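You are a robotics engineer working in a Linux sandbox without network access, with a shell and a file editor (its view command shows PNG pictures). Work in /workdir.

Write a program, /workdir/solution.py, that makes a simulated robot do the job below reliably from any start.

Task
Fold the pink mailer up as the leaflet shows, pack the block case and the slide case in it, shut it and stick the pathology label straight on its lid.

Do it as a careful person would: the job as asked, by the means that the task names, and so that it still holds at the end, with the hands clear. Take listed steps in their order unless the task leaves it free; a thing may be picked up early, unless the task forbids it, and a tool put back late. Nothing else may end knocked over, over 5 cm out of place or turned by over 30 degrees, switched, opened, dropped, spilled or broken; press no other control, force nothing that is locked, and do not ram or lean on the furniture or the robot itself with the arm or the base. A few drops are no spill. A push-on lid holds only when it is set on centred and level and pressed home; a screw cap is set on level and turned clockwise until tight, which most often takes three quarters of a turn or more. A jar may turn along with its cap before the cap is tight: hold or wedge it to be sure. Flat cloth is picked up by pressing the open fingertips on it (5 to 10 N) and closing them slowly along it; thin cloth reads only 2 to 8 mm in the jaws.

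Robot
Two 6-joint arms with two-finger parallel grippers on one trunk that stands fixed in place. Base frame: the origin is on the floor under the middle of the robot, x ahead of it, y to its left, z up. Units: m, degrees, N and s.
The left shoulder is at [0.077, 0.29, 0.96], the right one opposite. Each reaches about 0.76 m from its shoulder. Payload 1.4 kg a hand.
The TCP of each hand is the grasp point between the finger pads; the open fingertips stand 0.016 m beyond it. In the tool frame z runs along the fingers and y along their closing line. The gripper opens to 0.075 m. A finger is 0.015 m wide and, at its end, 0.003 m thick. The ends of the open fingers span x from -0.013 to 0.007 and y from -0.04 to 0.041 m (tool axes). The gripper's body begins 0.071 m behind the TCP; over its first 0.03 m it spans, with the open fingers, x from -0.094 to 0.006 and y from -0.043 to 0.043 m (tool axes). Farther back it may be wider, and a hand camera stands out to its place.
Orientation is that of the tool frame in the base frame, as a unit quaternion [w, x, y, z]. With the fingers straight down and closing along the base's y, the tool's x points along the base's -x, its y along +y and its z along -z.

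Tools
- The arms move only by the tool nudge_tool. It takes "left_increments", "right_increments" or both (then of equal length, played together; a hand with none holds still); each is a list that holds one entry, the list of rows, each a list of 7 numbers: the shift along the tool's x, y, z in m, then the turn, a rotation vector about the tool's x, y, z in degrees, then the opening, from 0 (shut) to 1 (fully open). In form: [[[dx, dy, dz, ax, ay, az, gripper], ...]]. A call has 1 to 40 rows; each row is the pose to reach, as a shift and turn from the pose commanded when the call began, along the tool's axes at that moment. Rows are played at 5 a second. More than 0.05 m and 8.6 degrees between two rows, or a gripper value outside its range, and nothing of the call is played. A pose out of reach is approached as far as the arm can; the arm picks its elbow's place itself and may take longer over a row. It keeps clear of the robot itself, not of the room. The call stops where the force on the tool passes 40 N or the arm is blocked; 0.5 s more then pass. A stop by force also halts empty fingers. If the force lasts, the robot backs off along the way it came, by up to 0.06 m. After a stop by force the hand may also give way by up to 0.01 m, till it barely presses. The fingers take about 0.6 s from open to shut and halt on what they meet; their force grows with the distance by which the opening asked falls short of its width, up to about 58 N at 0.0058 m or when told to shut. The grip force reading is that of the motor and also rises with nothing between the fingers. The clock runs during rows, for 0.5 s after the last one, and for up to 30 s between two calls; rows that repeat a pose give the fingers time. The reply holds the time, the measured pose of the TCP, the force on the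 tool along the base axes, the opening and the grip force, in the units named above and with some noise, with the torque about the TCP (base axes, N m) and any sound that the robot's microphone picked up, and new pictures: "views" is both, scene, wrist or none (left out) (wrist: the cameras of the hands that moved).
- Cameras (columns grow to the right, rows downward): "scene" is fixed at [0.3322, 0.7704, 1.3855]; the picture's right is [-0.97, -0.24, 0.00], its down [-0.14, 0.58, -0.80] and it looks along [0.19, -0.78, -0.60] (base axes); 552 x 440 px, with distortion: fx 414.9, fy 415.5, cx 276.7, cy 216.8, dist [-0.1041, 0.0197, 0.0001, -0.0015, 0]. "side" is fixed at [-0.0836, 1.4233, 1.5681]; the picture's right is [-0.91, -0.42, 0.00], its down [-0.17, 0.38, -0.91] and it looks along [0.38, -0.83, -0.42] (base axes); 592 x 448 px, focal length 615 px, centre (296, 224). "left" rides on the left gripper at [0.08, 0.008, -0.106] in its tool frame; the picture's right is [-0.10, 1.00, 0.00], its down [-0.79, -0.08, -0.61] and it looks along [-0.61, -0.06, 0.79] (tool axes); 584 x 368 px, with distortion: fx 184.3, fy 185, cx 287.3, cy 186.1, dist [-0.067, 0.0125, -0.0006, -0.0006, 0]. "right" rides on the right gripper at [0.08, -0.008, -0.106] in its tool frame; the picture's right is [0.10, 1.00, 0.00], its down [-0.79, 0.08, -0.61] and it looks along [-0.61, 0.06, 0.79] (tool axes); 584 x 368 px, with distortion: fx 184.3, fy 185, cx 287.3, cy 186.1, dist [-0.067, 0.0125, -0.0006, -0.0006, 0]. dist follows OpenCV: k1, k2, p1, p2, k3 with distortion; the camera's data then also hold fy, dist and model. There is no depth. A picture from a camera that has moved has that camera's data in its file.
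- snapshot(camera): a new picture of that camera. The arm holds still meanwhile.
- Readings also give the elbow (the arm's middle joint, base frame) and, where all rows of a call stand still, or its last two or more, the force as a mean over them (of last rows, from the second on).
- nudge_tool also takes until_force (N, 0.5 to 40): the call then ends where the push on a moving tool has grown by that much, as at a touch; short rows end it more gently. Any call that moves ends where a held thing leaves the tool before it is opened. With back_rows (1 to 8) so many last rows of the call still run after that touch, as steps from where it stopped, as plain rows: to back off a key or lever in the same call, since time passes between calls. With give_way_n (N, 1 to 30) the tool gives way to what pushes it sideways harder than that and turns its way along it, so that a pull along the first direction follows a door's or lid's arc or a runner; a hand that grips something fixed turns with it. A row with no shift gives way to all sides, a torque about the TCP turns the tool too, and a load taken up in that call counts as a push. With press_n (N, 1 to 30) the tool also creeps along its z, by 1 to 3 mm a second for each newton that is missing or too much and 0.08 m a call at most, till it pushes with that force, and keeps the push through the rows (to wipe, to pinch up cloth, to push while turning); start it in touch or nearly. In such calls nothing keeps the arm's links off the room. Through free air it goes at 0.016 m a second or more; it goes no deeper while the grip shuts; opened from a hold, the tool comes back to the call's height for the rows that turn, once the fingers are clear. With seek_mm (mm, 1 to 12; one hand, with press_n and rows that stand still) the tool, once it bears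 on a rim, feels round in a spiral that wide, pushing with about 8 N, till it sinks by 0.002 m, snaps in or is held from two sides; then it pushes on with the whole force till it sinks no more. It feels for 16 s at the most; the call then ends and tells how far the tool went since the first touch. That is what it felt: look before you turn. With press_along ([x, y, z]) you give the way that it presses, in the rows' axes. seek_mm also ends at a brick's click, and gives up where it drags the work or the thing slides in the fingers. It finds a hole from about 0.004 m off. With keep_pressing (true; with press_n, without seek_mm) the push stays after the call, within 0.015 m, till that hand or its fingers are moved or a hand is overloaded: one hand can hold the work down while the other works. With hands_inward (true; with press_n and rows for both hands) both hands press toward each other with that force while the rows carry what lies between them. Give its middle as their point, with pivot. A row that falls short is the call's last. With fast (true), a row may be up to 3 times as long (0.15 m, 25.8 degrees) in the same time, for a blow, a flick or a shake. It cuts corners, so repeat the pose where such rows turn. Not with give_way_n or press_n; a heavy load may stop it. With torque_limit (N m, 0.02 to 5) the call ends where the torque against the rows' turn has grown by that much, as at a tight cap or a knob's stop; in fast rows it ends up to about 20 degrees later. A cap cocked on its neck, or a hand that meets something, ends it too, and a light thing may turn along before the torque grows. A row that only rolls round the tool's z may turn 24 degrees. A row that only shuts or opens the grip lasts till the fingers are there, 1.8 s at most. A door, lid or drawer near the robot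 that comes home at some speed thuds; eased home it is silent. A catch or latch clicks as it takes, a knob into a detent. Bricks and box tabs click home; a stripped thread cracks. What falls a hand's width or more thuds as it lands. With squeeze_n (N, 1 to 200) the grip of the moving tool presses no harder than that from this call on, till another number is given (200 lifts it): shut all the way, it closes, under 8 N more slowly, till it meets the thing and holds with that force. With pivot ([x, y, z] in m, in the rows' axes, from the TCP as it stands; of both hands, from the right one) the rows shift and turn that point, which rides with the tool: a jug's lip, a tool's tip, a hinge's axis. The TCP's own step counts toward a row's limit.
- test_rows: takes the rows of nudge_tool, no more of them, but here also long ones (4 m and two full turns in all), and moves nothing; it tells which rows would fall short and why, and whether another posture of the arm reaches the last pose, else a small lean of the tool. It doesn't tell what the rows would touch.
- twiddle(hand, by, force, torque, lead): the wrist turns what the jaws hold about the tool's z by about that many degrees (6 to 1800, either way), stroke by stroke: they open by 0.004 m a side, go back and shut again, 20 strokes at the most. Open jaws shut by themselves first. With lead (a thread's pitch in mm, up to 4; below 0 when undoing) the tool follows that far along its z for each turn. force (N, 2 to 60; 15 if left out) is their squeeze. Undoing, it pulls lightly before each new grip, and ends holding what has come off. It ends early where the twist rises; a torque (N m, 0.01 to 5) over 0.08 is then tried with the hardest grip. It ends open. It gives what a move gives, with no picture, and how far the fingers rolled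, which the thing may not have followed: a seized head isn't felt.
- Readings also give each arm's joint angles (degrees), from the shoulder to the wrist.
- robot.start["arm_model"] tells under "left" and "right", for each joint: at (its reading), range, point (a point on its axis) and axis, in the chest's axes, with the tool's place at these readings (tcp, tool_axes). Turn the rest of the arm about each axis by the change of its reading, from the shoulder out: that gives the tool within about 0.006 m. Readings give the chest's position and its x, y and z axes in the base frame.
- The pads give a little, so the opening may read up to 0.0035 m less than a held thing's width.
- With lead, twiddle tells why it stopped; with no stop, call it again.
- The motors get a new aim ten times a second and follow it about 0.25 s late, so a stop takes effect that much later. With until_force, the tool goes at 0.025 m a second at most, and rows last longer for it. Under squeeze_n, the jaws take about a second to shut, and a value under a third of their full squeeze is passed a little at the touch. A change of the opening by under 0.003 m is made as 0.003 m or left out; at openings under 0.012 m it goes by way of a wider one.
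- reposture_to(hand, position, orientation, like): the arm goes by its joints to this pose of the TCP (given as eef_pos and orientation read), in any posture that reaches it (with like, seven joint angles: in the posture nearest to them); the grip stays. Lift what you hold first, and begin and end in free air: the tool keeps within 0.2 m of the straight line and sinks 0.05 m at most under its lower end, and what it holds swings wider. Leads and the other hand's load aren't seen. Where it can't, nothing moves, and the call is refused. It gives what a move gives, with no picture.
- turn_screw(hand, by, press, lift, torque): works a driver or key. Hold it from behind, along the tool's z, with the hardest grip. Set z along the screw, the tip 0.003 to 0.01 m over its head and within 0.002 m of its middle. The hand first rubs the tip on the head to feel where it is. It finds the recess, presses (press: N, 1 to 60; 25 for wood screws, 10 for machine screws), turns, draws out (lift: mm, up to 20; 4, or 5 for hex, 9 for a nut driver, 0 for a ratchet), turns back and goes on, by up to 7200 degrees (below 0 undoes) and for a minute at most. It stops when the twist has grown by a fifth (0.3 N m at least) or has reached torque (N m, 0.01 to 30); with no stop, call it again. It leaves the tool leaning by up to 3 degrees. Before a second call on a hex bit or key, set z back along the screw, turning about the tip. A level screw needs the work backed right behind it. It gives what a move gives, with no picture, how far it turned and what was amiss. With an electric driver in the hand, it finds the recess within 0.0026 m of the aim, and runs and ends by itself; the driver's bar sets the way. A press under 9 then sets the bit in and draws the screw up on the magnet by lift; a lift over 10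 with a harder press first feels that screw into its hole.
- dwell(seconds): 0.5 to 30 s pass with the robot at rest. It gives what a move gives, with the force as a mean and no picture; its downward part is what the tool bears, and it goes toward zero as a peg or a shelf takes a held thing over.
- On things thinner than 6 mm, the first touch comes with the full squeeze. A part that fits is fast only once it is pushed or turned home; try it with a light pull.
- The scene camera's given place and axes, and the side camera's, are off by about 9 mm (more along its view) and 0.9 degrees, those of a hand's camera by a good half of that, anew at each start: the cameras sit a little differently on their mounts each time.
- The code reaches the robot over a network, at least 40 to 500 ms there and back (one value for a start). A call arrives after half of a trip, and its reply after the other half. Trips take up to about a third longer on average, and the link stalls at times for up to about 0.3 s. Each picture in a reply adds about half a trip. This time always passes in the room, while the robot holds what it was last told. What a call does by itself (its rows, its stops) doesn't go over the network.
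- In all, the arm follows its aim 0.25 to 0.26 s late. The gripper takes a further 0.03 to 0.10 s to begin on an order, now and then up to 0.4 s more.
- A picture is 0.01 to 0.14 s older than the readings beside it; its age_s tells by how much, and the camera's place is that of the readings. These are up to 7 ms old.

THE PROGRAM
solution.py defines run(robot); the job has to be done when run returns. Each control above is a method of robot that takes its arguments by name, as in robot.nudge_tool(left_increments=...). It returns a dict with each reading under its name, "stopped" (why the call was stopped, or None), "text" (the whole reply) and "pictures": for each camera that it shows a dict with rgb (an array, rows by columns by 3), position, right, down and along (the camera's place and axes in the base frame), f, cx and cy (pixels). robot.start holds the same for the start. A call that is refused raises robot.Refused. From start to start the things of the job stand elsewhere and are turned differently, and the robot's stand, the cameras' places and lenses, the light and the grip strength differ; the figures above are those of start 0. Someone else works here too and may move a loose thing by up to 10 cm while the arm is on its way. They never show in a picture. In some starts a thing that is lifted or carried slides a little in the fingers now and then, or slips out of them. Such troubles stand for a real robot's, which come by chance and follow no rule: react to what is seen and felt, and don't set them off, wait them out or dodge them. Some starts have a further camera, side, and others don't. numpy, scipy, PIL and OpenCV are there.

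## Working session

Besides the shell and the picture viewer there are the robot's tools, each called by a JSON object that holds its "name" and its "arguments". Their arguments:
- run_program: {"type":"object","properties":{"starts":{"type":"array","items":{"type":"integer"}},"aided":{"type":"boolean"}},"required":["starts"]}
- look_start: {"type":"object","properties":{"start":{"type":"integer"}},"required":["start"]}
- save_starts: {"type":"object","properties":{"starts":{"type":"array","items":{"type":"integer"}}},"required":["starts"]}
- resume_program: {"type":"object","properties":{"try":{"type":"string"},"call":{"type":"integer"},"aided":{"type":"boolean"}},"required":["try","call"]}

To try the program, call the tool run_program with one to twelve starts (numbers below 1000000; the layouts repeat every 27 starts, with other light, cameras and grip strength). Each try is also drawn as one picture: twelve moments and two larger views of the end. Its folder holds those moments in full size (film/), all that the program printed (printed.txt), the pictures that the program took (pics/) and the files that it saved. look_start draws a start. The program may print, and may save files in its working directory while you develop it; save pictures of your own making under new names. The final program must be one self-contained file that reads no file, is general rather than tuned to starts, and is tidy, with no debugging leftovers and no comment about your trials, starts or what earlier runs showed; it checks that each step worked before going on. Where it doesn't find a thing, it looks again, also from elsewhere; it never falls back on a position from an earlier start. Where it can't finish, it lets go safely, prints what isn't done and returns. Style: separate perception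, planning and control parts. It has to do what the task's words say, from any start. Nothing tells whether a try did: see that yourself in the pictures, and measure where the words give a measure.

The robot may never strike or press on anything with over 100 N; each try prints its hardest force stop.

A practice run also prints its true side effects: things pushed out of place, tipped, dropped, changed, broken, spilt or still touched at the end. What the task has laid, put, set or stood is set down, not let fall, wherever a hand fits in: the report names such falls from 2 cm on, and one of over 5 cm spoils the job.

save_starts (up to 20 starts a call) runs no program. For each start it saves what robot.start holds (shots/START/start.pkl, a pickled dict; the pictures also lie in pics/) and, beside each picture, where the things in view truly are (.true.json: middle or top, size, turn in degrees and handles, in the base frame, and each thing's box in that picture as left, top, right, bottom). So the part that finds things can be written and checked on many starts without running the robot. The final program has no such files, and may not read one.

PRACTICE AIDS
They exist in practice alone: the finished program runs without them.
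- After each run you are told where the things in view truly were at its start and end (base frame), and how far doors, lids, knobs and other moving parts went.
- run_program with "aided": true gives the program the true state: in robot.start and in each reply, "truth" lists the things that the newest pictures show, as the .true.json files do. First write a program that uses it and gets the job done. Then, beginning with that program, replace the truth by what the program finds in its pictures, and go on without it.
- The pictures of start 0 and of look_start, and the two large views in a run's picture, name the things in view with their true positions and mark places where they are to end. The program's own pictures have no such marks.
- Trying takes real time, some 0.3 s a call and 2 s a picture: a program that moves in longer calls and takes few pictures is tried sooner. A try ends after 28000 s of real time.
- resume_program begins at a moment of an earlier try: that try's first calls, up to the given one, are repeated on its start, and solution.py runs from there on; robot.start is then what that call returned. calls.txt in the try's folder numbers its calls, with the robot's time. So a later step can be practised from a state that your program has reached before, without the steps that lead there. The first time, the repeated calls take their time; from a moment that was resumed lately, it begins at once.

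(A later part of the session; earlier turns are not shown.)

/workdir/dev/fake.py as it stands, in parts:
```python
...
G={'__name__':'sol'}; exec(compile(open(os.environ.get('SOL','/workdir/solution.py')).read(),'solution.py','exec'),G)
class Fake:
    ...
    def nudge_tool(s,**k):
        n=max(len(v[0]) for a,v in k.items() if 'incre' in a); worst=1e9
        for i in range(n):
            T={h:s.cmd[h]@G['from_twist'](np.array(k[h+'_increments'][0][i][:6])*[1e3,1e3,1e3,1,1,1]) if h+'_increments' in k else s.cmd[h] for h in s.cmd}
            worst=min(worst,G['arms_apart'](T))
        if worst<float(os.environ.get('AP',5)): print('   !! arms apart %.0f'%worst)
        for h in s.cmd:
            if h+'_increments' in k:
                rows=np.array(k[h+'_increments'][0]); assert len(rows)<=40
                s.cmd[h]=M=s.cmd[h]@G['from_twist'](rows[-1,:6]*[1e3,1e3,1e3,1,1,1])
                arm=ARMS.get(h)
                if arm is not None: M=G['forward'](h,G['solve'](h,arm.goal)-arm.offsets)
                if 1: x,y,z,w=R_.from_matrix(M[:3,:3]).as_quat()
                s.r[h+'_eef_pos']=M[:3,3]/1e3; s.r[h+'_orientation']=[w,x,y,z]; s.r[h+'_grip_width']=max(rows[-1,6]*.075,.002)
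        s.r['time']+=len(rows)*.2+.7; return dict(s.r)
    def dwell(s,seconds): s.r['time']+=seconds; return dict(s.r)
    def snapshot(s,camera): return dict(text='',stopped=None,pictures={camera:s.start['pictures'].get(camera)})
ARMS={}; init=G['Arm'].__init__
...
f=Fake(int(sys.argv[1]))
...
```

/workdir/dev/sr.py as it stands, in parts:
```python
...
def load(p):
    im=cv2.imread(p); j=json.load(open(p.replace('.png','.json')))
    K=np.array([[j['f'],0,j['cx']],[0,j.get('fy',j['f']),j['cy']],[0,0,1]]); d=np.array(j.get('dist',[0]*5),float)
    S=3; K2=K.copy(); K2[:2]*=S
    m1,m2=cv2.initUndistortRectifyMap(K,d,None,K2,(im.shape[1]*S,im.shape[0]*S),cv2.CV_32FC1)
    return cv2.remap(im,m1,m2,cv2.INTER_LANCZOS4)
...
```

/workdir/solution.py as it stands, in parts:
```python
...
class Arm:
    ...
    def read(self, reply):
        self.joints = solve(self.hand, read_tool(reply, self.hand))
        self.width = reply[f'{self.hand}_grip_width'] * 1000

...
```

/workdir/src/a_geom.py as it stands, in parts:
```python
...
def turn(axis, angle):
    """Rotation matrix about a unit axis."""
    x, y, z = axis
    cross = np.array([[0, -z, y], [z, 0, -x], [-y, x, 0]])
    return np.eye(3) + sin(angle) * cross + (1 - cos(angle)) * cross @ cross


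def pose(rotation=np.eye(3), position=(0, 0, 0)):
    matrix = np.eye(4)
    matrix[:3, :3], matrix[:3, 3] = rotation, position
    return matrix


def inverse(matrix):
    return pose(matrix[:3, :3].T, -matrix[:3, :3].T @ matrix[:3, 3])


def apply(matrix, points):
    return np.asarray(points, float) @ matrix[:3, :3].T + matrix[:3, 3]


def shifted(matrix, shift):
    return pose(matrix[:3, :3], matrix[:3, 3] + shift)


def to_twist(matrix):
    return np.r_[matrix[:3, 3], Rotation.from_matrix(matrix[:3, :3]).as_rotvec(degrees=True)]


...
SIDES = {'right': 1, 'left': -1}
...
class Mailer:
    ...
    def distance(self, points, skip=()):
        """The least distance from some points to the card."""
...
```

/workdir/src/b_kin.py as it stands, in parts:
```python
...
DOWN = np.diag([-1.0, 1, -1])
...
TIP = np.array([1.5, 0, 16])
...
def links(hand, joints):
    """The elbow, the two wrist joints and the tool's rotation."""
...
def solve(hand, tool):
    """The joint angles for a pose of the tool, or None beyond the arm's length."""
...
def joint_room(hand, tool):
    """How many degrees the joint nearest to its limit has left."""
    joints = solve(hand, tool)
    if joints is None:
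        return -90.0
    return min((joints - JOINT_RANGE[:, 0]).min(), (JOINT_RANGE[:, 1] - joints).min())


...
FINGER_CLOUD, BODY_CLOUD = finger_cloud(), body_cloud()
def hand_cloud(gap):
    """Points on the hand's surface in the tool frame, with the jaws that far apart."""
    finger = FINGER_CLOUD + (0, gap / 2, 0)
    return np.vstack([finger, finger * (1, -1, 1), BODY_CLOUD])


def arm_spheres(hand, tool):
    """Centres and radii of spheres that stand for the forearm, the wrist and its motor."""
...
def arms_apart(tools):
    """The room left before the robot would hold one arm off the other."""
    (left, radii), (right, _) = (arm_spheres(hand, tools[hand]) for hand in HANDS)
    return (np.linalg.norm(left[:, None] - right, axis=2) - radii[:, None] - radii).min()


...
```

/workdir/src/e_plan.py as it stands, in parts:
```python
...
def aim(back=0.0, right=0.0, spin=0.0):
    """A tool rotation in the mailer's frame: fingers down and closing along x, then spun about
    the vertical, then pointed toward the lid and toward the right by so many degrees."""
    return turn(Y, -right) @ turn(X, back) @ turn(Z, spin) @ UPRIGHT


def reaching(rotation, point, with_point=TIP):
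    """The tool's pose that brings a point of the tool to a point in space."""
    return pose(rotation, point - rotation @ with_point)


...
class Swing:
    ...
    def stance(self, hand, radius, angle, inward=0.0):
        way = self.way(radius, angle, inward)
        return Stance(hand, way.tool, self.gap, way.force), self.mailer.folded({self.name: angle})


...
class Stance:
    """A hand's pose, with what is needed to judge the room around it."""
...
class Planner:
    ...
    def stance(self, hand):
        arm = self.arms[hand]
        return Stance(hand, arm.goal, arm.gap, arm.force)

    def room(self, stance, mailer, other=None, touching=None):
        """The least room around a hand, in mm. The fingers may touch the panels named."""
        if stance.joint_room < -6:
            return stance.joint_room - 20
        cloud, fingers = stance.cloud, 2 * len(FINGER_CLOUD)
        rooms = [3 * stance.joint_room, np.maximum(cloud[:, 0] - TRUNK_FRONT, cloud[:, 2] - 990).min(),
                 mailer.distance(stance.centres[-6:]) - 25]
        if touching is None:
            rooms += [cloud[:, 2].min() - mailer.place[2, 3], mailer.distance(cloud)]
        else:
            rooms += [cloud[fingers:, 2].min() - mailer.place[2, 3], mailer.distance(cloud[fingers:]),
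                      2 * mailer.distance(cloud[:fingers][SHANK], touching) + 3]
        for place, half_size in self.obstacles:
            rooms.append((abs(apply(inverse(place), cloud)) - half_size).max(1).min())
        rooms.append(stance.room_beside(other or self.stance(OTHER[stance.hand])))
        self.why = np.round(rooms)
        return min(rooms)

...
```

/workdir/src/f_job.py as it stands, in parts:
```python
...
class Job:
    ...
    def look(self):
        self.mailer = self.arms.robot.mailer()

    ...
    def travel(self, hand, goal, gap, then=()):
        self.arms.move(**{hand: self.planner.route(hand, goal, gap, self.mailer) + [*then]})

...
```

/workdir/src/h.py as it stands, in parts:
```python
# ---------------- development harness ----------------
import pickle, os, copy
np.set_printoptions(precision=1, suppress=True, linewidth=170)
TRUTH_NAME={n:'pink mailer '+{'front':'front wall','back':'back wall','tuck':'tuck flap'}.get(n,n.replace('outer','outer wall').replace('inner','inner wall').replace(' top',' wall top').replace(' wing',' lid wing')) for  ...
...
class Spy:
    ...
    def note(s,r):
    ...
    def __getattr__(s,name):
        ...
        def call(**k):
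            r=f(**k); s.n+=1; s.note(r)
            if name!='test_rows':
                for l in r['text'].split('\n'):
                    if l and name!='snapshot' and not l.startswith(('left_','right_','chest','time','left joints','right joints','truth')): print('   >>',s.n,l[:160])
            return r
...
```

View /workdir/v/a.png

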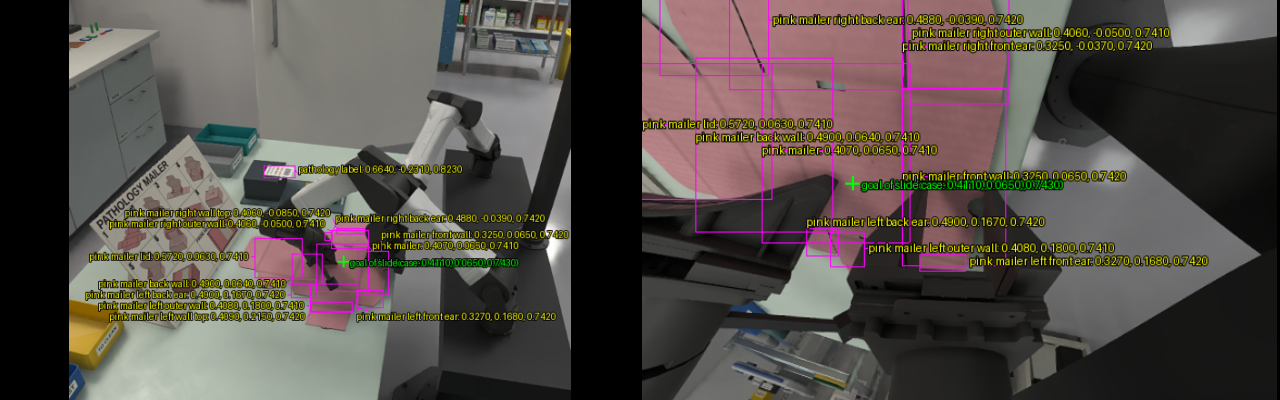

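```bash
cd /workdir && cat > /tmp/p.py <<'EOF'
s=open('dev/fake.py').read()
s=s.replace("worst=min(worst,G['arms_apart'](T))","""worst=min(worst,G['arms_apart'](T))
            if os.environ.get('DET'):
                U={h:T[h] if h+'_increments' in k else G['forward'](h,G['solve'](h,ARMS[h].goal)-ARMS[h].offsets) for h in T}
                if min(G['arms_apart'](T),G['arms_apart'](U))<25: print('      row',i+1,round(G['arms_apart'](T)),round(G['arms_apart'](U)))""")
open('/tmp/fake2.py','w').write(s)
EOF
python3 /tmp/p.py; for r in 027 020 022 024; do echo $r; DET=1 SOL=/workdir/runs/${r}_start20/solution.py python3 /tmp/fake2.py 20 2>&1 | cut -c1-60 | tr -s ' ' | tr '\n' ';' | cut -c1-900; echo; done
```

```text
027
 choose 8 [None, (5, 18), -15, 42, 45] (2, array([122., 15; row 17 24 46; row 18 23 44; row 19 21 42; row 20 21 42; table -8.0 r -1.5 a 19.9; row 1 21 42; row 2 21 41; row 3 21 41; row 4 22 44; row 5 22 45; row 6 18 41; row 7 15 37; row 8 11 33; row 9 11 33; row 10 11 33; row 11 24 45;14 19s raised R[24.0 -104.0 52.9] e[0.0 0.0 0.0] F[0.4 0.4 0;== checkpoint raised call 14 19s M(408 65 2|-90 t0) ; choose 15 [(-55, 30), 0, 30, 0] (0, array([219., 165., 1;18 32s folded R[46.4 -10.0 23.5] e[-0.0 0.0 0.0] F[0.4 0.4 0;21 41s released R[46.4 -70.3 82.6] e[-0.0 0.0 0.0] F[0.4 0.4;== checkpoint front call 21 41s M(408 65 2|-90 t0) ;

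020
 best left (40, 10); row 2 24 33; row 3 22 32; row 4 20 31; row 5 18 30; row 6 18 30; row 7 17 29; row 8 16 28; row 9 15 27; row 10 14 26; row 11 13 24; row 12 12 22; row 13 10 21; row 14 9 19; row 15 7 18; row 16 6 16; row 17 4 14; row 18 3 12; row 19 1 11; row 20 0 9; row 21 0 9; !! arms apart -0; land 7.0 -8.0 met -2.0 -8.0 r 62.1 a 44.6; row 1 2 13; row 2 1 12; row 3 0 11; row 4 -1 11; row 5 -1 10; row 6 -2 10; row 7 -5 6; row 8 -8 3; row 9 -10 0; row 10 -13 -2; row 11 -15 -5; row 12 -17 -7; row 13 -19 -10; row 14 -21 -13; row 15 -23 -15; row 16 -26 -18; row 17 -28 -19; row 18 -29 -19; row 19 -30 -19; row 20 -30 -19; !! arms apart -30;17 23s folded R[45.0 8.5 24.2] e[-0.0 0.0 -0.0] F[0.4 0.4 0.; row 1 -26 -18; row 2 -25 -17; row 3 -23 -16; row 4 -23 -14; row 5 -21 -12; row 6 -20 -11; row 7 -18 -9; row 8 -15 -6; row 9 -11 -3; row 10 -17 -10; row 11 -19 -12; row 12 -20 -14; row 13 -20 

022
 best left (40, 10); row 10 24 27; row 11 5 13; row 12 2 15; row 13 2 15; !! arms apart 2; row 1 11 22; row 2 12 22; row 3 12 23; row 4 13 24; row 5 13 24; row 6 14 25; row 7 14 25; row 1 15 26; row 2 7 19; row 3 6 18; row 4 5 16; row 5 3 15; row 6 2 15; row 7 0 15; row 8 0 15; !! arms apart 0; row 1 -2 12; row 2 -5 8; row 3 -6 6; row 4 -6 6; !! arms apart -6; row 1 -7 6; row 2 -7 6; row 3 -7 6; row 4 -7 6; !! arms apart -7; row 1 -7 5; row 2 -7 5; row 3 -7 5; row 4 -7 5; !! arms apart -7; row 1 -8 5; row 2 -8 5; row 3 -8 4; row 4 -8 4; !! arms apart -8; row 1 -8 4; row 2 -9 4; row 3 -9 3; row 4 -9 3; !! arms apart -9;tilt 15 N 1.5 land 7.0 -8.0 met -2.0 -8.0 | -2.0 -6.0 | -2.0; row 1 -5 6; row 2 8 21; row 3 0 11; row 4 -2 8; row 5 -5 6; row 6 -11 -1; row 7 -5 6; row 8 -3 8; row 9 -2 11; row 10 0 14; row 11 2 15; row 12 5 17; row 13 0 14; row 14 -11 0; row 15 -13 -3; row 16 -13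 -3; !! ar

024
 best left (np.float64(29.9367228508346), 0);== checkpoint held call 11 6s M(408 65 2|-90 t0) ; row 10 17 26; row 11 4 19; row 12 8 16; row 13 8 16; !! arms apart 4; row 1 14 23; row 2 15 25; row 3 15 26; row 4 16 27; row 5 17 29; row 6 17 30; row 7 17 30; row 1 18 32; row 2 11 24; row 3 10 23; row 4 9 22; row 5 7 21; row 6 6 20; row 7 5 19; row 8 2 18; row 9 -1 17; row 10 -1 17; !! arms apart -1; row 1 -5 15; row 2 -8 13; row 3 -10 11; row 4 -10 11; !! arms apart -10; row 1 -14 6; row 2 -15 4; row 3 -16 3; row 4 -16 3; !! arms apart -16; row 1 -17 3; row 2 -17 2; row 3 -18 1; row 4 -18 1; !! arms apart -18;tilt 15 N 7.0 land 7.0 -8.0 met -2.0 -8.0 | -2.0 -7.0 | -2.0; row 1 -8 9; row 2 1 12; row 3 14 22; row 4 4 14; row 5 1 11; row 6 -1 7; row 7 -8 1; row 8 -2 8; row 9 1 11; row 10 3 14; row 11 5 18; row 12 7 20; row 13 9 22; row 14 5 18; row 15 -8 5; row 16 -10 3; row 17 -10 3; !! arms 
```

```bash
cd /workdir && python3 - <<'EOF'
import pickle,re,collections
D=pickle.load(open('runs/016_start20/data.pkl','rb'))
print(collections.Counter(re.sub(r'[\d.]+','#',d[3])[:110] for d in D).most_common(6))
print([d[3] for d in D if 'other' in d[3]][0][:500])
EOF
cat > dev/m2.py <<'EOF'
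def run(robot):
    job=Job(Spy(robot)); job.look(); rng=np.random.default_rng(5); out=[]
    job.travel('right',pose(DOWN,(300,-470,930)),0); A=job.arms
    def rnd(h): return turn(Z,-90)@aim(rng.uniform(-25,50),-SIDES[h]*rng.uniform(-10,50),SIDES[h]*rng.uniform(-50,130))
    def rows(h,Ms): return [[[*map(float,to_twist(inverse(A[h].command)@M)/(1e3,1e3,1e3,1,1,1)),0.] for M in Ms]]
    for k in range(26):
        while 1:
            L=reaching(rnd('left'),np.array([rng.uniform(340,500),rng.uniform(20,170),rng.uniform(810,850)]))
            if job.planner.room(Stance('left',L),job.mailer)>15: break
        try: job.travel('left',L,0)
        except Failure as e: print(e); continue
        n=0
        while n<26:
            R=rnd('right'); p=apply(L,TIP)+[rng.uniform(-160,120),rng.uniform(-20,60),rng.uniform(-40,70)]
            P=[reaching(R,p-(0,d,0)) for d in np.linspace(273,0,40)]
            if min(joint_room('right',M) for M in P[::4]+P[-1:])<4 or min(apply(M,BODY_CLOUD)[:,0].min() for M in P[::10])<130: continue
            r=robot.test_rows(right_increments=rows('right',P)); n+=1
            out.append((A['left'].command,A['left'].tool,P,r['text']))
    # the robot's own body
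    job.travel('left',pose(DOWN,(300,470,930)),0); body=[]
    while len(body)<120:
        R=rnd('right'); p=np.array([120,rng.uniform(-150,150),rng.uniform(735,800)])
        P=[reaching(R,p+(d,0,0)) for d in np.linspace(234,0,40)]
        if min(joint_room('right',M) for M in P[:25:4])<4: continue
        body.append((P,robot.test_rows(right_increments=rows('right',P))['text']))
    pickle.dump((out,body),open('data.pkl','wb'))
EOF
./mk dev/m2.py
```

```text
[('every row is in reach', 85), ('right hand would fall short: row #, #, # (row #: the arm would meet the other arm; short by # m and # degrees;', 15), ('right hand would fall short: row # (row #: the arm would meet the other arm; short by # m and # degrees; no cl', 13), ('right hand would fall short: row #, #, #, #, # (row #: the arm would meet the other arm; short by # m and # de', 11), ('right hand would fall short: row #, #, #, #, #, # (row #: the arm would meet the other arm; short by # m and #', 7), ('right hand would fall short: row #, # (row #: the arm would meet the other arm; short by # m and # degrees; no', 7)]
right hand would fall short: row 38, 39, 40 (row 38: the arm would meet the other arm; short by 0.01 m and 0.0 degrees; no clear posture reaches the last pose from here; it does with the tool turned by [2.0, 14.0, 5.0] degrees about the base axes)
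```

{"name": "run_program", "arguments": {"starts": [20], "aided": true}}

```text
start 20: the simulator could not run this start; take another
```

```bash
cd /workdir; ls runs | tail -2; d=runs/$(ls runs | tail -1); ls -la $d; tail -3 $d/calls.txt $d/printed.txt
```

```text
027_start20
028_start20
total 56
drwxr-xr-x  4 agent agent  4096 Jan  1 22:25 .
drwxr-xr-x 30 agent agent  4096 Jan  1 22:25 ..
drwxr-xr-x  2 agent agent  4096 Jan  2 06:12 .link
drwxr-xr-x  2 agent agent  4096 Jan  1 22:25 pics
-rw-r--r--  1 agent agent     0 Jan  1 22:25 printed.txt
-rw-r--r--  1 agent agent 38846 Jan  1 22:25 solution.pytail: option used in invalid context -- 3
```

```bash
cd /workdir
python3 - <<'EOF'
s=open('src/h.py').read()
s=s.replace("import pickle, os, copy\n","""import pickle, os, copy, signal
def _alarm(*a): raise SystemExit('WATCHDOG')
signal.signal(signal.SIGALRM,_alarm); signal.alarm(240)
""")
s=s.replace("            r=f(**k); s.n+=1; s.note(r)","            signal.alarm(900); r=f(**k); s.n+=1; s.note(r); signal.alarm(240)\n            if s.n>1500: raise SystemExit('TOO MANY CALLS')")
open('src/h.py','w').write(s)
s=open('src/e_plan.py').read()
s=s.replace("mailer.distance(stance.centres[-6:]) - 25]","mailer.distance(stance.centres[-6:]) - 20]")
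open('src/e_plan.py','w').write(s)
s=open('dev/m2.py').read()
s=s.replace(">15: break",">10: break").replace("robot.test_rows","job.arms.robot.test_rows")
open('dev/m2.py','w').write(s)
s=open('dev/fake.py').read()
s=s.replace("    def dwell(","    def test_rows(s,**k): return dict(text='')\n    def dwell(")
open('dev/fake.py','w').write(s)
EOF
./mk dev/m2.py; time timeout 200 python3 dev/fake.py 20 | tail -3
```

```text
real	0m6.291s
user	0m6.112s
sys	0m0.147s
```

{"name": "run_program", "arguments": {"starts": [20], "aided": true}}

```text
start 20: the program ran to its end; ended at 357 s after 824 calls; force stops 0; side effects: none; picture: runs/029_start20/film.png
truly, at the start (base frame, m): pink mailer middle [0.389, 0.033, 0.741], turned -87.0 degrees; block case middle [0.563, -0.236, 0.758], turned -87.0 degrees; pink mailer inside top [0.393, 0.034, 0.743], turned -87.0 degrees; slide case middle [0.491, -0.24, 0.757], turned -87.0 degrees; pathology label middle [0.664, -0.231, 0.823], turned -87.0 degrees; pink mailer front wall middle [0.306, 0.029, 0.741], turned to 0.0 degrees (shut 90.0, open 0.0); pink mailer left front ear middle [0.303, 0.132, 0.741], turned to -0.0 degrees (shut 90.0, open 0.0); pink mailer right front ear middle [0.312, -0.073, 0.741], turned to -0.0 degrees (shut 90.0, open 0.0); pink mailer left outer wall middle [0.384, 0.148, 0.741], turned to -0.0 degrees (shut 90.0, open 0.0); pink mailer right outer wall middle [0.395, -0.081, 0.741], turned to -0.0 degrees (shut 90.0, open 0.0); pink mailer right inner wall middle [0.398, -0.15, 0.741], turned to -0.0 degrees (shut 90.0, open 0.0); pink mailer left wall top middle [0.382, 0.183, 0.741], turned to -0.0 degrees (shut 90.0, open 0.0); pink mailer right wall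 top middle [0.396, -0.116, 0.741], turned to -0.0 degrees (shut 90.0, open 0.0); pink mailer back wall middle [0.472, 0.037, 0.741], turned to -0.0 degrees (shut 90.0, open 0.0); pink mailer left inner wall middle [0.38, 0.217, 0.741], turned to -0.0 degrees (shut 90.0, open 0.0); pink mailer left back ear middle [0.466, 0.14, 0.741], turned to 0.0 degrees (shut 90.0, open 0.0)
truly, at the end (base frame, m): pink mailer middle [0.389, 0.033, 0.741], turned -87.0 degrees; block case middle [0.563, -0.236, 0.758], turned -87.0 degrees; pink mailer inside top [0.393, 0.034, 0.743], turned -87.0 degrees; slide case middle [0.491, -0.24, 0.757], turned -87.0 degrees; pathology label middle [0.664, -0.231, 0.823], turned -87.0 degrees; pink mailer left inner wall middle [0.38, 0.217, 0.741], turned to -0.0 degrees (shut 90.0, open 0.0); pink mailer left wall top middle [0.382, 0.183, 0.741], turned to -0.0 degrees (shut 90.0, open 0.0); pink mailer right inner wall middle [0.398, -0.15, 0.741], turned to -0.0 degrees (shut 90.0, open 0.0); pink mailer left outer wall middle [0.384, 0.148, 0.741], turned to -0.0 degrees (shut 90.0, open 0.0); pink mailer left front ear middle [0.303, 0.132, 0.741], turned to -0.0 degrees (shut 90.0, open 0.0); pink mailer right wall top middle [0.396, -0.116, 0.741], turned to -0.0 degrees (shut 90.0, open 0.0); pink mailer left back ear middle [0.466, 0.14, 0.741], turned to 0.0 degrees (shut 90.0, open 0.0); dispatch board middle [0.613, -0.233, 0.744], turned -87.0 degrees; pink mailer right front ear middle [0.312, -0.073, 0.741], turned to -0.0 degrees (shut 90.0, open 0.0); pink mailer right outer wall middle [0.395, -0.081, 0.741], turned to -0.0 degrees (shut 90.0, open 0.0)
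truly, parts that move: pink mailer front wall turns from 90 (shut) to 0 (open) degrees: 0 at the start, 0 to 0 on the way, 0 at the end; pink mailer left front ear turns from 90 (shut) to 0 (open) degrees: -0 at the start, -0 to -0 on the way, -0 at the end; pink mailer right front ear turns from 90 (shut) to 0 (open) degrees: -0 at the start, -0 to -0 on the way, -0 at the end; pink mailer left outer wall turns from 90 (shut) to 0 (open) degrees: -0 at the start, -0 to -0 on the way, -0 at the end; pink mailer right outer wall turns from 90 (shut) to 0 (open) degrees: -0 at the start, -0 to -0 on the way, -0 at the end; pink mailer right inner wall turns from 90 (shut) to 0 (open) degrees: -0 at the start, -0 to -0 on the way, -0 at the end; pink mailer left wall top turns from 90 (shut) to 0 (open) degrees: -0 at the start, -0 to -0 on the way, -0 at the end; pink mailer right wall top turns from 90 (shut) to 0 (open) degrees: -0 at the start, -0 to -0 on the way, -0 at the end
```

```bash
cd /workdir && cat > dev/apart3.py <<'EOF'
import pickle,re,numpy as np,collections
exec(open('src/a_geom.py').read()); exec(open('src/b_kin.py').read())
D,Bd=pickle.load(open('runs/029_start20/data.pkl','rb'))
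mm=lambda M:pose(M[:3,:3],M[:3,3]*1e3)
D=[(t,P,x) for c,t,P,x in D]+[(mm(L),[mm(p) for p in P],t) for L,P,g,t in pickle.load(open('runs/016_start20/data.pkl','rb'))]
print(collections.Counter((re.search(r'\(row \d+: ([^;]*)',d[2]) or [0,'free'])[1] for d in D).most_common(6))
S=[];free=[]
for L,P,t in D:
    m=re.search(r'short: row (\d+)[^(]*\(row (\d+): ([^;]*); short by ([\d.]+) m and ([\d.]+)',t)
    if m:
        k=int(m.group(2))-1
        if 'other arm' in m.group(3) and k>0 and m.group(1)==m.group(2): S.append((L,P[k],float(m.group(4))*1e3,float(m.group(5))))
        k=int(m.group(1))-1
        free+=[(L,P[j]) for j in range(k-2,max(k-12,0),-4)]
    else: free+=[(L,P[j]) for j in (39,35,30,25)]
def fr(h,T):
    q=solve(h,T); e,p,y,R=links(h,q); sw=turn(Z,SIDES[h]*q[0]); F=sw@turn(Y,q[1]+q[2]-90); Pm=sw@turn(Y,q[1]+q[2]+q[3]-180); J5=Pm@turn(X,-SIDES[h]*(q[4]-90))
    return e,p,y,R,F,Pm,J5
if __name__=='__main__':
    old=np.array([arms_apart({'left':a,'right':b}) for a,b,_,_ in S]); print(len(S),len(free),np.percentile(old,[0,5,25,50,75,90,95,100]).round())
    print('short',np.percentile([s[2] for s in S],[0,25,50,75,100]),np.percentile([s[3] for s in S],[0,25,50,75,100]))
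    print('free',np.percentile([arms_apart({'left':a,'right':b}) for a,b in free],[0,1,5,25]).round())
    print(collections.Counter((re.search(r'\(row \d+: ([^;]*)',d[1]) or [0,'free'])[1] for d in Bd).most_common(6))
    o=[]
    for P,t in Bd:
        m=re.search(r'\(row (\d+): ([^;]*)',t)
        if m and 'body' in m.group(2):
            T=P[int(m.group(1))-1]; c=apply(T,hand_cloud(0)); s,r=arm_spheres('right',T); i=c[:,0].argmin(); j=(s[:,0]-r)[5:].argmin()+5
            o.append(np.r_[c[i],s[j],links('right',solve('right',T))[2],solve('right',T)[2]])
    np.set_printoptions(suppress=True,linewidth=150); print(np.round(o)[:25].astype(int))
EOF
python3 dev/apart3.py
```

```text
[('the arm would meet the other arm', 509), ('free', 364), ("the arm would meet the robot's body", 3)]
509 2948 [-21. -14.  -7.  -3.   6.  38.  56.  99.]
short [ 3.  5.  7.  8. 11.] [0. 0. 0. 0. 1.]
free [-10.  -3.   5.  30.]
[("the arm would meet the robot's body", 120)]
[[  71   77  860  197    8  997  213   45  923  116]
 [ 147  -18  882  205 -130 1003  221 -111  922  146]
 [ 104  -74  876  222 -172  990  231 -165  905  151]
 [  64 -133  903  174 -179 1030  199 -153  953  157]
 [ 138  -88  901  171  -91 1060  185  -65  980  138]
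 [ 156  -62  858  229 -130 1020  262  -98  949  141]
 [  93  -98  857  249 -101  957  251  -99  872  134]
 [ 143  100  860  226   60 1028  226   62  946   96]
 [  87   28  905  187  -81 1017  202  -54  938  138]
 [ 147   50  883  174  -57 1002  192  -18  930  135]
 [ 163   41  812  281  -17  946  307   17  873  110]
 [ 100  134  897  197   18 1008  207   41  927  113]
 [ 159   42  809  222   -4 1002  242   32  927  116]
 [ 149  -37  793  205  -81  978  233  -39  911  137]
 [  84  -48  899  211   -7 1028  213   -2  945  117]
 [ 100    5  896  166 -148  907  201  -98  878  154]
 [ 121  -57  895  140 -109  921  163  -54  896  150]
 [  83   -4  889  229  -22 1026  232  -17  943  118]
 [ 121   59  932  151   25  997  162   65  923  116]
 [ 105 -101  883  240 -181  941  243 -178  891  149]
 [ 142  -31  911  168  -65  988  185  -30  913  138]
 [ 140 -116  947  164 -130 1011  179 -107  931  151]
 [ 131   37  775  161    1  967  180   58  910  123]
 [ 116   19  898  181  -91 1026  204  -52  954  140]
 [ 160  131  853  253   41 1006  259   53  923   99]]
```

```bash
cd /workdir && cat > dev/apart4.py <<'EOF'
__name__='x'; exec(open('dev/apart3.py').read())
np.set_printoptions(suppress=True,linewidth=170)
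A=[(fr('left',a),fr('right',shifted(b,(0,-3.5,0)))) for a,b,_,_ in S]; Fr=[(fr('left',a),fr('right',b)) for a,b in free[::4]]
def stack(A,k): return [np.array([a[k][i] for a in A]) for i in range(7)]
xp=np.array([[-180,20,15,0,45],[66,-15,72,30,31],[0,0,0,74,30],[0,0,0,60,30],[124,50,124,70,15],[0,90,44,100,20.]]); NP=[6,3,3,3,2,3]
def spheres(f,x):
    e,p,y,R,F,Pm,J5=f; c=[];r=[];k=[]
    for i,((o,M),v) in enumerate(zip(((p,F),(y,Pm),(y,Pm),(y,R),(y,R),(y,R)),x.reshape(-1,5))):
        for t in np.linspace(0,1,NP[i]): c.append(o+M@(np.array([v[0],0,v[1]])*(1-t)+t*np.array([v[2],0,v[3]]))); r.append(v[4]); k.append(i)
    return np.stack(c,1),np.array(r),np.array(k)
def dist(a,b,x):
    c,r,k=spheres(a,x); d=spheres(b,x)[0]
    return (np.linalg.norm(c[:,:,None]-d[:,None],axis=3)-r[:,None]-r).reshape(len(c),-1),k
val=lambda a,b,x:dist(a,b,x)[0].min(1)
a,b=stack(A,0),stack(A,1); fa,fb=stack(Fr,0),stack(Fr,1); res=[]; xp=xp.ravel()
for seed in range(8):
    rng=np.random.default_rng(seed); x0=xp+rng.normal(0,8,len(xp))*(seed>0)
    r=least_squares(lambda x:np.r_[val(a,b,x),np.minimum(val(fa,fb,x),0),.03*(x-xp)],x0,loss='soft_l1',f_scale=4,max_nfev=25); res.append((r.cost,r.x,r.fun))
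for c,x,e in sorted(res,key=lambda t:t[0])[:3]:
    print(round(c),np.round(x).astype(int).reshape(-1,5).tolist(),np.round(np.percentile(e[:len(A)],[0,5,25,50,75,95,98,100]),1),e[len(A):-len(xp)].min().round())
    d,k=dist(a,b,x); i=d.argmin(1); n=len(k); print(collections.Counter(tuple(sorted((int(k[j//n]),int(k[j%n])))) for j in i).most_common(8))
pickle.dump(sorted(res,key=lambda t:t[0])[0][1],open('dev/sph.pkl','wb'))
EOF
time timeout 550 python3 dev/apart4.py
```

```text
[('the arm would meet the other arm', 509), ('free', 364), ("the arm would meet the robot's body", 3)]
5849 [[-231, 37, 17, 0, 47], [68, -11, 69, 17, 31], [30, -9, -41, 7, 27], [-5, 25, -1, 26, 30], [126, 42, 125, 62, 5], [-45, 114, 49, 108, 10]] [-18.8  -8.4  -3.    0.2   3.3  12.1  23.2  65.1] -13.0
[((1, 1), 182), ((0, 1), 112), ((1, 3), 44), ((1, 5), 35), ((1, 2), 27), ((3, 5), 23), ((5, 5), 19), ((1, 4), 19)]
5862 [[-178, 29, 16, -1, 47], [68, -10, 68, 17, 31], [34, -7, -43, 8, 26], [-2, -25, -2, 26, 30], [125, 44, 128, 58, 5], [-46, 113, 52, 103, 10]] [-18.1  -8.4  -2.9   0.1   3.2  11.3  23.4  66.8] -14.0
[((1, 1), 187), ((0, 1), 104), ((1, 3), 60), ((1, 5), 36), ((3, 5), 25), ((5, 5), 21), ((3, 4), 21), ((1, 4), 18)]
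5898 [[-246, 40, 15, 1, 47], [70, -9, 69, 19, 31], [8, -12, -26, 48, 30], [-24, 18, -48, 113, 10], [122, 40, 130, 52, 5], [8, 67, 55, 99, 11]] [-15.1  -8.8  -3.   -0.    3.6  12.1  21.1  65.2] -9.0
[((1, 1), 171), ((0, 1), 124), ((1, 2), 50), ((1, 3), 43), ((1, 4), 21), ((2, 3), 20), ((3, 5), 20), ((3, 3), 18)]
real	2m8.441s
user	1m58.627s
sys	0m20.253s
```

```bash
cd /workdir && cat > dev/apart5.py <<'EOF'
exec(open('dev/apart4.py').read().split('for seed')[0])
x=pickle.load(open('dev/sph.pkl','rb')); e=val(a,b,x)
def near(L,R):
    cl,cr=apply(L,BODY_CLOUD),apply(R,BODY_CLOUD); d,i=cKDTree(cl).query(cr); j=d.argmin(); return d[j],BODY_CLOUD[i[j]],BODY_CLOUD[j]
print('free body-body',np.percentile([near(L,R)[0] for L,R in free[::3]],[0,1,2,5,10,25]).round())
for k in np.argsort(-e)[:14]:
    L,R=S[k][:2]; print(round(e[k]),*[np.round(v) for v in near(L,R)],solve('left',L).round(),solve('right',R).round())
EOF
python3 dev/apart5.py
```

```text
[('the arm would meet the other arm', 509), ('free', 364), ("the arm would meet the robot's body", 3)]
free body-body [1. 1. 1. 2. 2. 4.]
65 38.0 [  94.  -22. -128.] [-20. -44. -60.] [ 38.  55.  60.  50. 107.  -1.] [ 67.  34. 101.  27. 129. -35.]
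50 9.0 [-11. -44. -74.] [  8.  44. -60.] [ 18.  24. 114.  21.  80.  66.] [40. 58. 47. 41. 80.  9.]
40 17.0 [ -95.   44. -101.] [-39.  44. -60.] [ 48.  39.  87.  46. 103. -51.] [ 23.  16. 139. -35.  79.   6.]
39 31.0 [ -95.   44. -101.] [-20.  44. -60.] [ 48.  39.  87.  46. 103. -51.] [ 20.  17. 112.  28.  66.  32.]
28 2.0 [ -86.  -44. -101.] [-86.  24. -60.] [ 47.  29. 110.  15. 119.  23.] [ 27.  23. 111.  18.  65. -62.]
28 23.0 [ -95.   44. -101.] [-76.  24. -60.] [ 42.  16. 137. -15. 119. -62.] [ 41.  17. 112.  20.  79. -17.]
27 7.0 [ -95.  -44. -101.] [-76.  44. -60.] [ 47.  29. 110.  15. 119.  23.] [ 28.  19. 111.  12.  76. -64.]
27 3.0 [  8. -44. -74.] [  8.   5. -60.] [ 29.  24. 109.  28.  90.  36.] [ 44.  27. 111.  -7.  91.  48.]
24 5.0 [-76. -44. -60.] [ -20.   44. -101.] [ 10.  18. 121.  17.  56. -83.] [ 57.  47.  83.  23. 118.  97.]
24 10.0 [ -95.   34. -101.] [-95.  34. -60.] [ 48.  39.  87.  46. 103. -51.] [ 24.  16. 116.  32.  77. -21.]
23 10.0 [  8. -44. -60.] [ -72.  -16. -152.] [21. 47. 75. 42. 77. 35.] [ 38.  58.  80.   0. 118. -85.]
23 3.0 [-11. -15. -60.] [  8.  44. -88.] [19. 43. 82. 64. 83. 57.] [ 44.  49.  88. -15.  97.  31.]
23 26.0 [ -72.  -16. -152.] [  8.  44. -60.] [ 58.  16. 130.   9. 130.  -7.] [ 52. -12. 146.  -2. 109.  70.]
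21 3.0 [ -95.   44. -101.] [-29.  44. -60.] [ 48.  39.  87.  46. 103. -51.] [22. 31. 94. 59. 63. 50.]
```

```bash
cd /workdir && cat > dev/apart6.py <<'EOF'
exec(open('dev/apart4.py').read().split('for seed')[0])
x=pickle.load(open('dev/sph.pkl','rb')); T=[]
for P,t in Bd:
    k=int(re.search(r'\(row (\d+): ([^;]*)',t).group(1))-1
    if k>0: T.append(shifted(P[k],(3,0,0)))
f=[np.array([fr('right',t)[i] for t in T]) for i in range(7)]; c,r,k=spheres(f,x)
def box(v,c):
    d=np.stack([c[...,0]-v[0],abs(c[...,1])-v[1],c[...,2]-v[2],v[3]-c[...,2]],-1); return np.linalg.norm(np.maximum(d,0),axis=-1)-v[4]
for seed in range(6):
    rng=np.random.default_rng(seed); x0=np.array([60,100,1100,600,60, 60,300,950,800,50.])+rng.normal(0,25,10)
    g=lambda v:np.minimum(box(v[:5],c),box(v[5:],c))-r
    s=least_squares(lambda v:np.r_[g(v).min(1),.01*(v-x0)],x0,loss='soft_l1',f_scale=4); print(s.x.round(),np.percentile(s.fun[:-10],[0,5,25,50,75,95,100]).round(),collections.Counter(k[g(s.x).argmin(1)].tolist()))
print(np.percentile((c[...,0]-r).min(1),[0,5,25,50,75,95,100]).round())
EOF
python3 dev/apart6.py
```

```text
[('the arm would meet the other arm', 509), ('free', 364), ("the arm would meet the robot's body", 3)]
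[ 267.  176. 1199.  603.  -47.   50.  333.  998.  782.   29.] [-2. -0. -0. -0. -0. -0. 37.] Counter({0: 113, 4: 4, 5: 2, 1: 1})
[ 187.  129. 1129.  567.  -47.  189.  287.  855.  783.   -7.] [-20.  -7.  -3.  -0.   2.   3.  16.] Counter({0: 41, 4: 35, 5: 34, 2: 7, 3: 2, 1: 1})
[ 211.   86. 1074.  539.  -47.  273.  292. 1149.  804.  -47.] [-0. -0. -0. -0. -0. -0.  0.] Counter({0: 120})
[ 275.  249. 1110.  586.  -47.   -1.  250.  944.  778.   78.] [-0. -0. -0. -0. -0. -0.  0.] Counter({0: 119, 4: 1})
[  44.   96. 1142.  616.   19.  201.  284.  858.  760.   -7.] [-21. -10.  -3.  -0.   3.   4.  11.] Counter({5: 62, 4: 45, 2: 7, 3: 6})
[  -1.  212. 1123.  611.   80.  200.  286.  857.  783.   -7.] [-20.  -9.  -3.  -0.   3.   5.  11.] Counter({5: 58, 4: 47, 2: 7, 3: 6, 0: 2})
[ 65.  81.  98. 115. 141. 173. 180.]
```

```bash
cd /workdir; wc -l src/*.py; cat mk
```

```text
  192 src/a_geom.py
  125 src/b_kin.py
  127 src/c_ctl.py
  198 src/e_plan.py
  122 src/f_job.py
   62 src/h.py
  826 total
#!/bin/bash
# ./mk main.py : builds solution.py from the modules, the harness and a main
cd /workdir; cat src/[a-g]_*.py src/h.py $1 > solution.py; python3 -m py_compile solution.py
```

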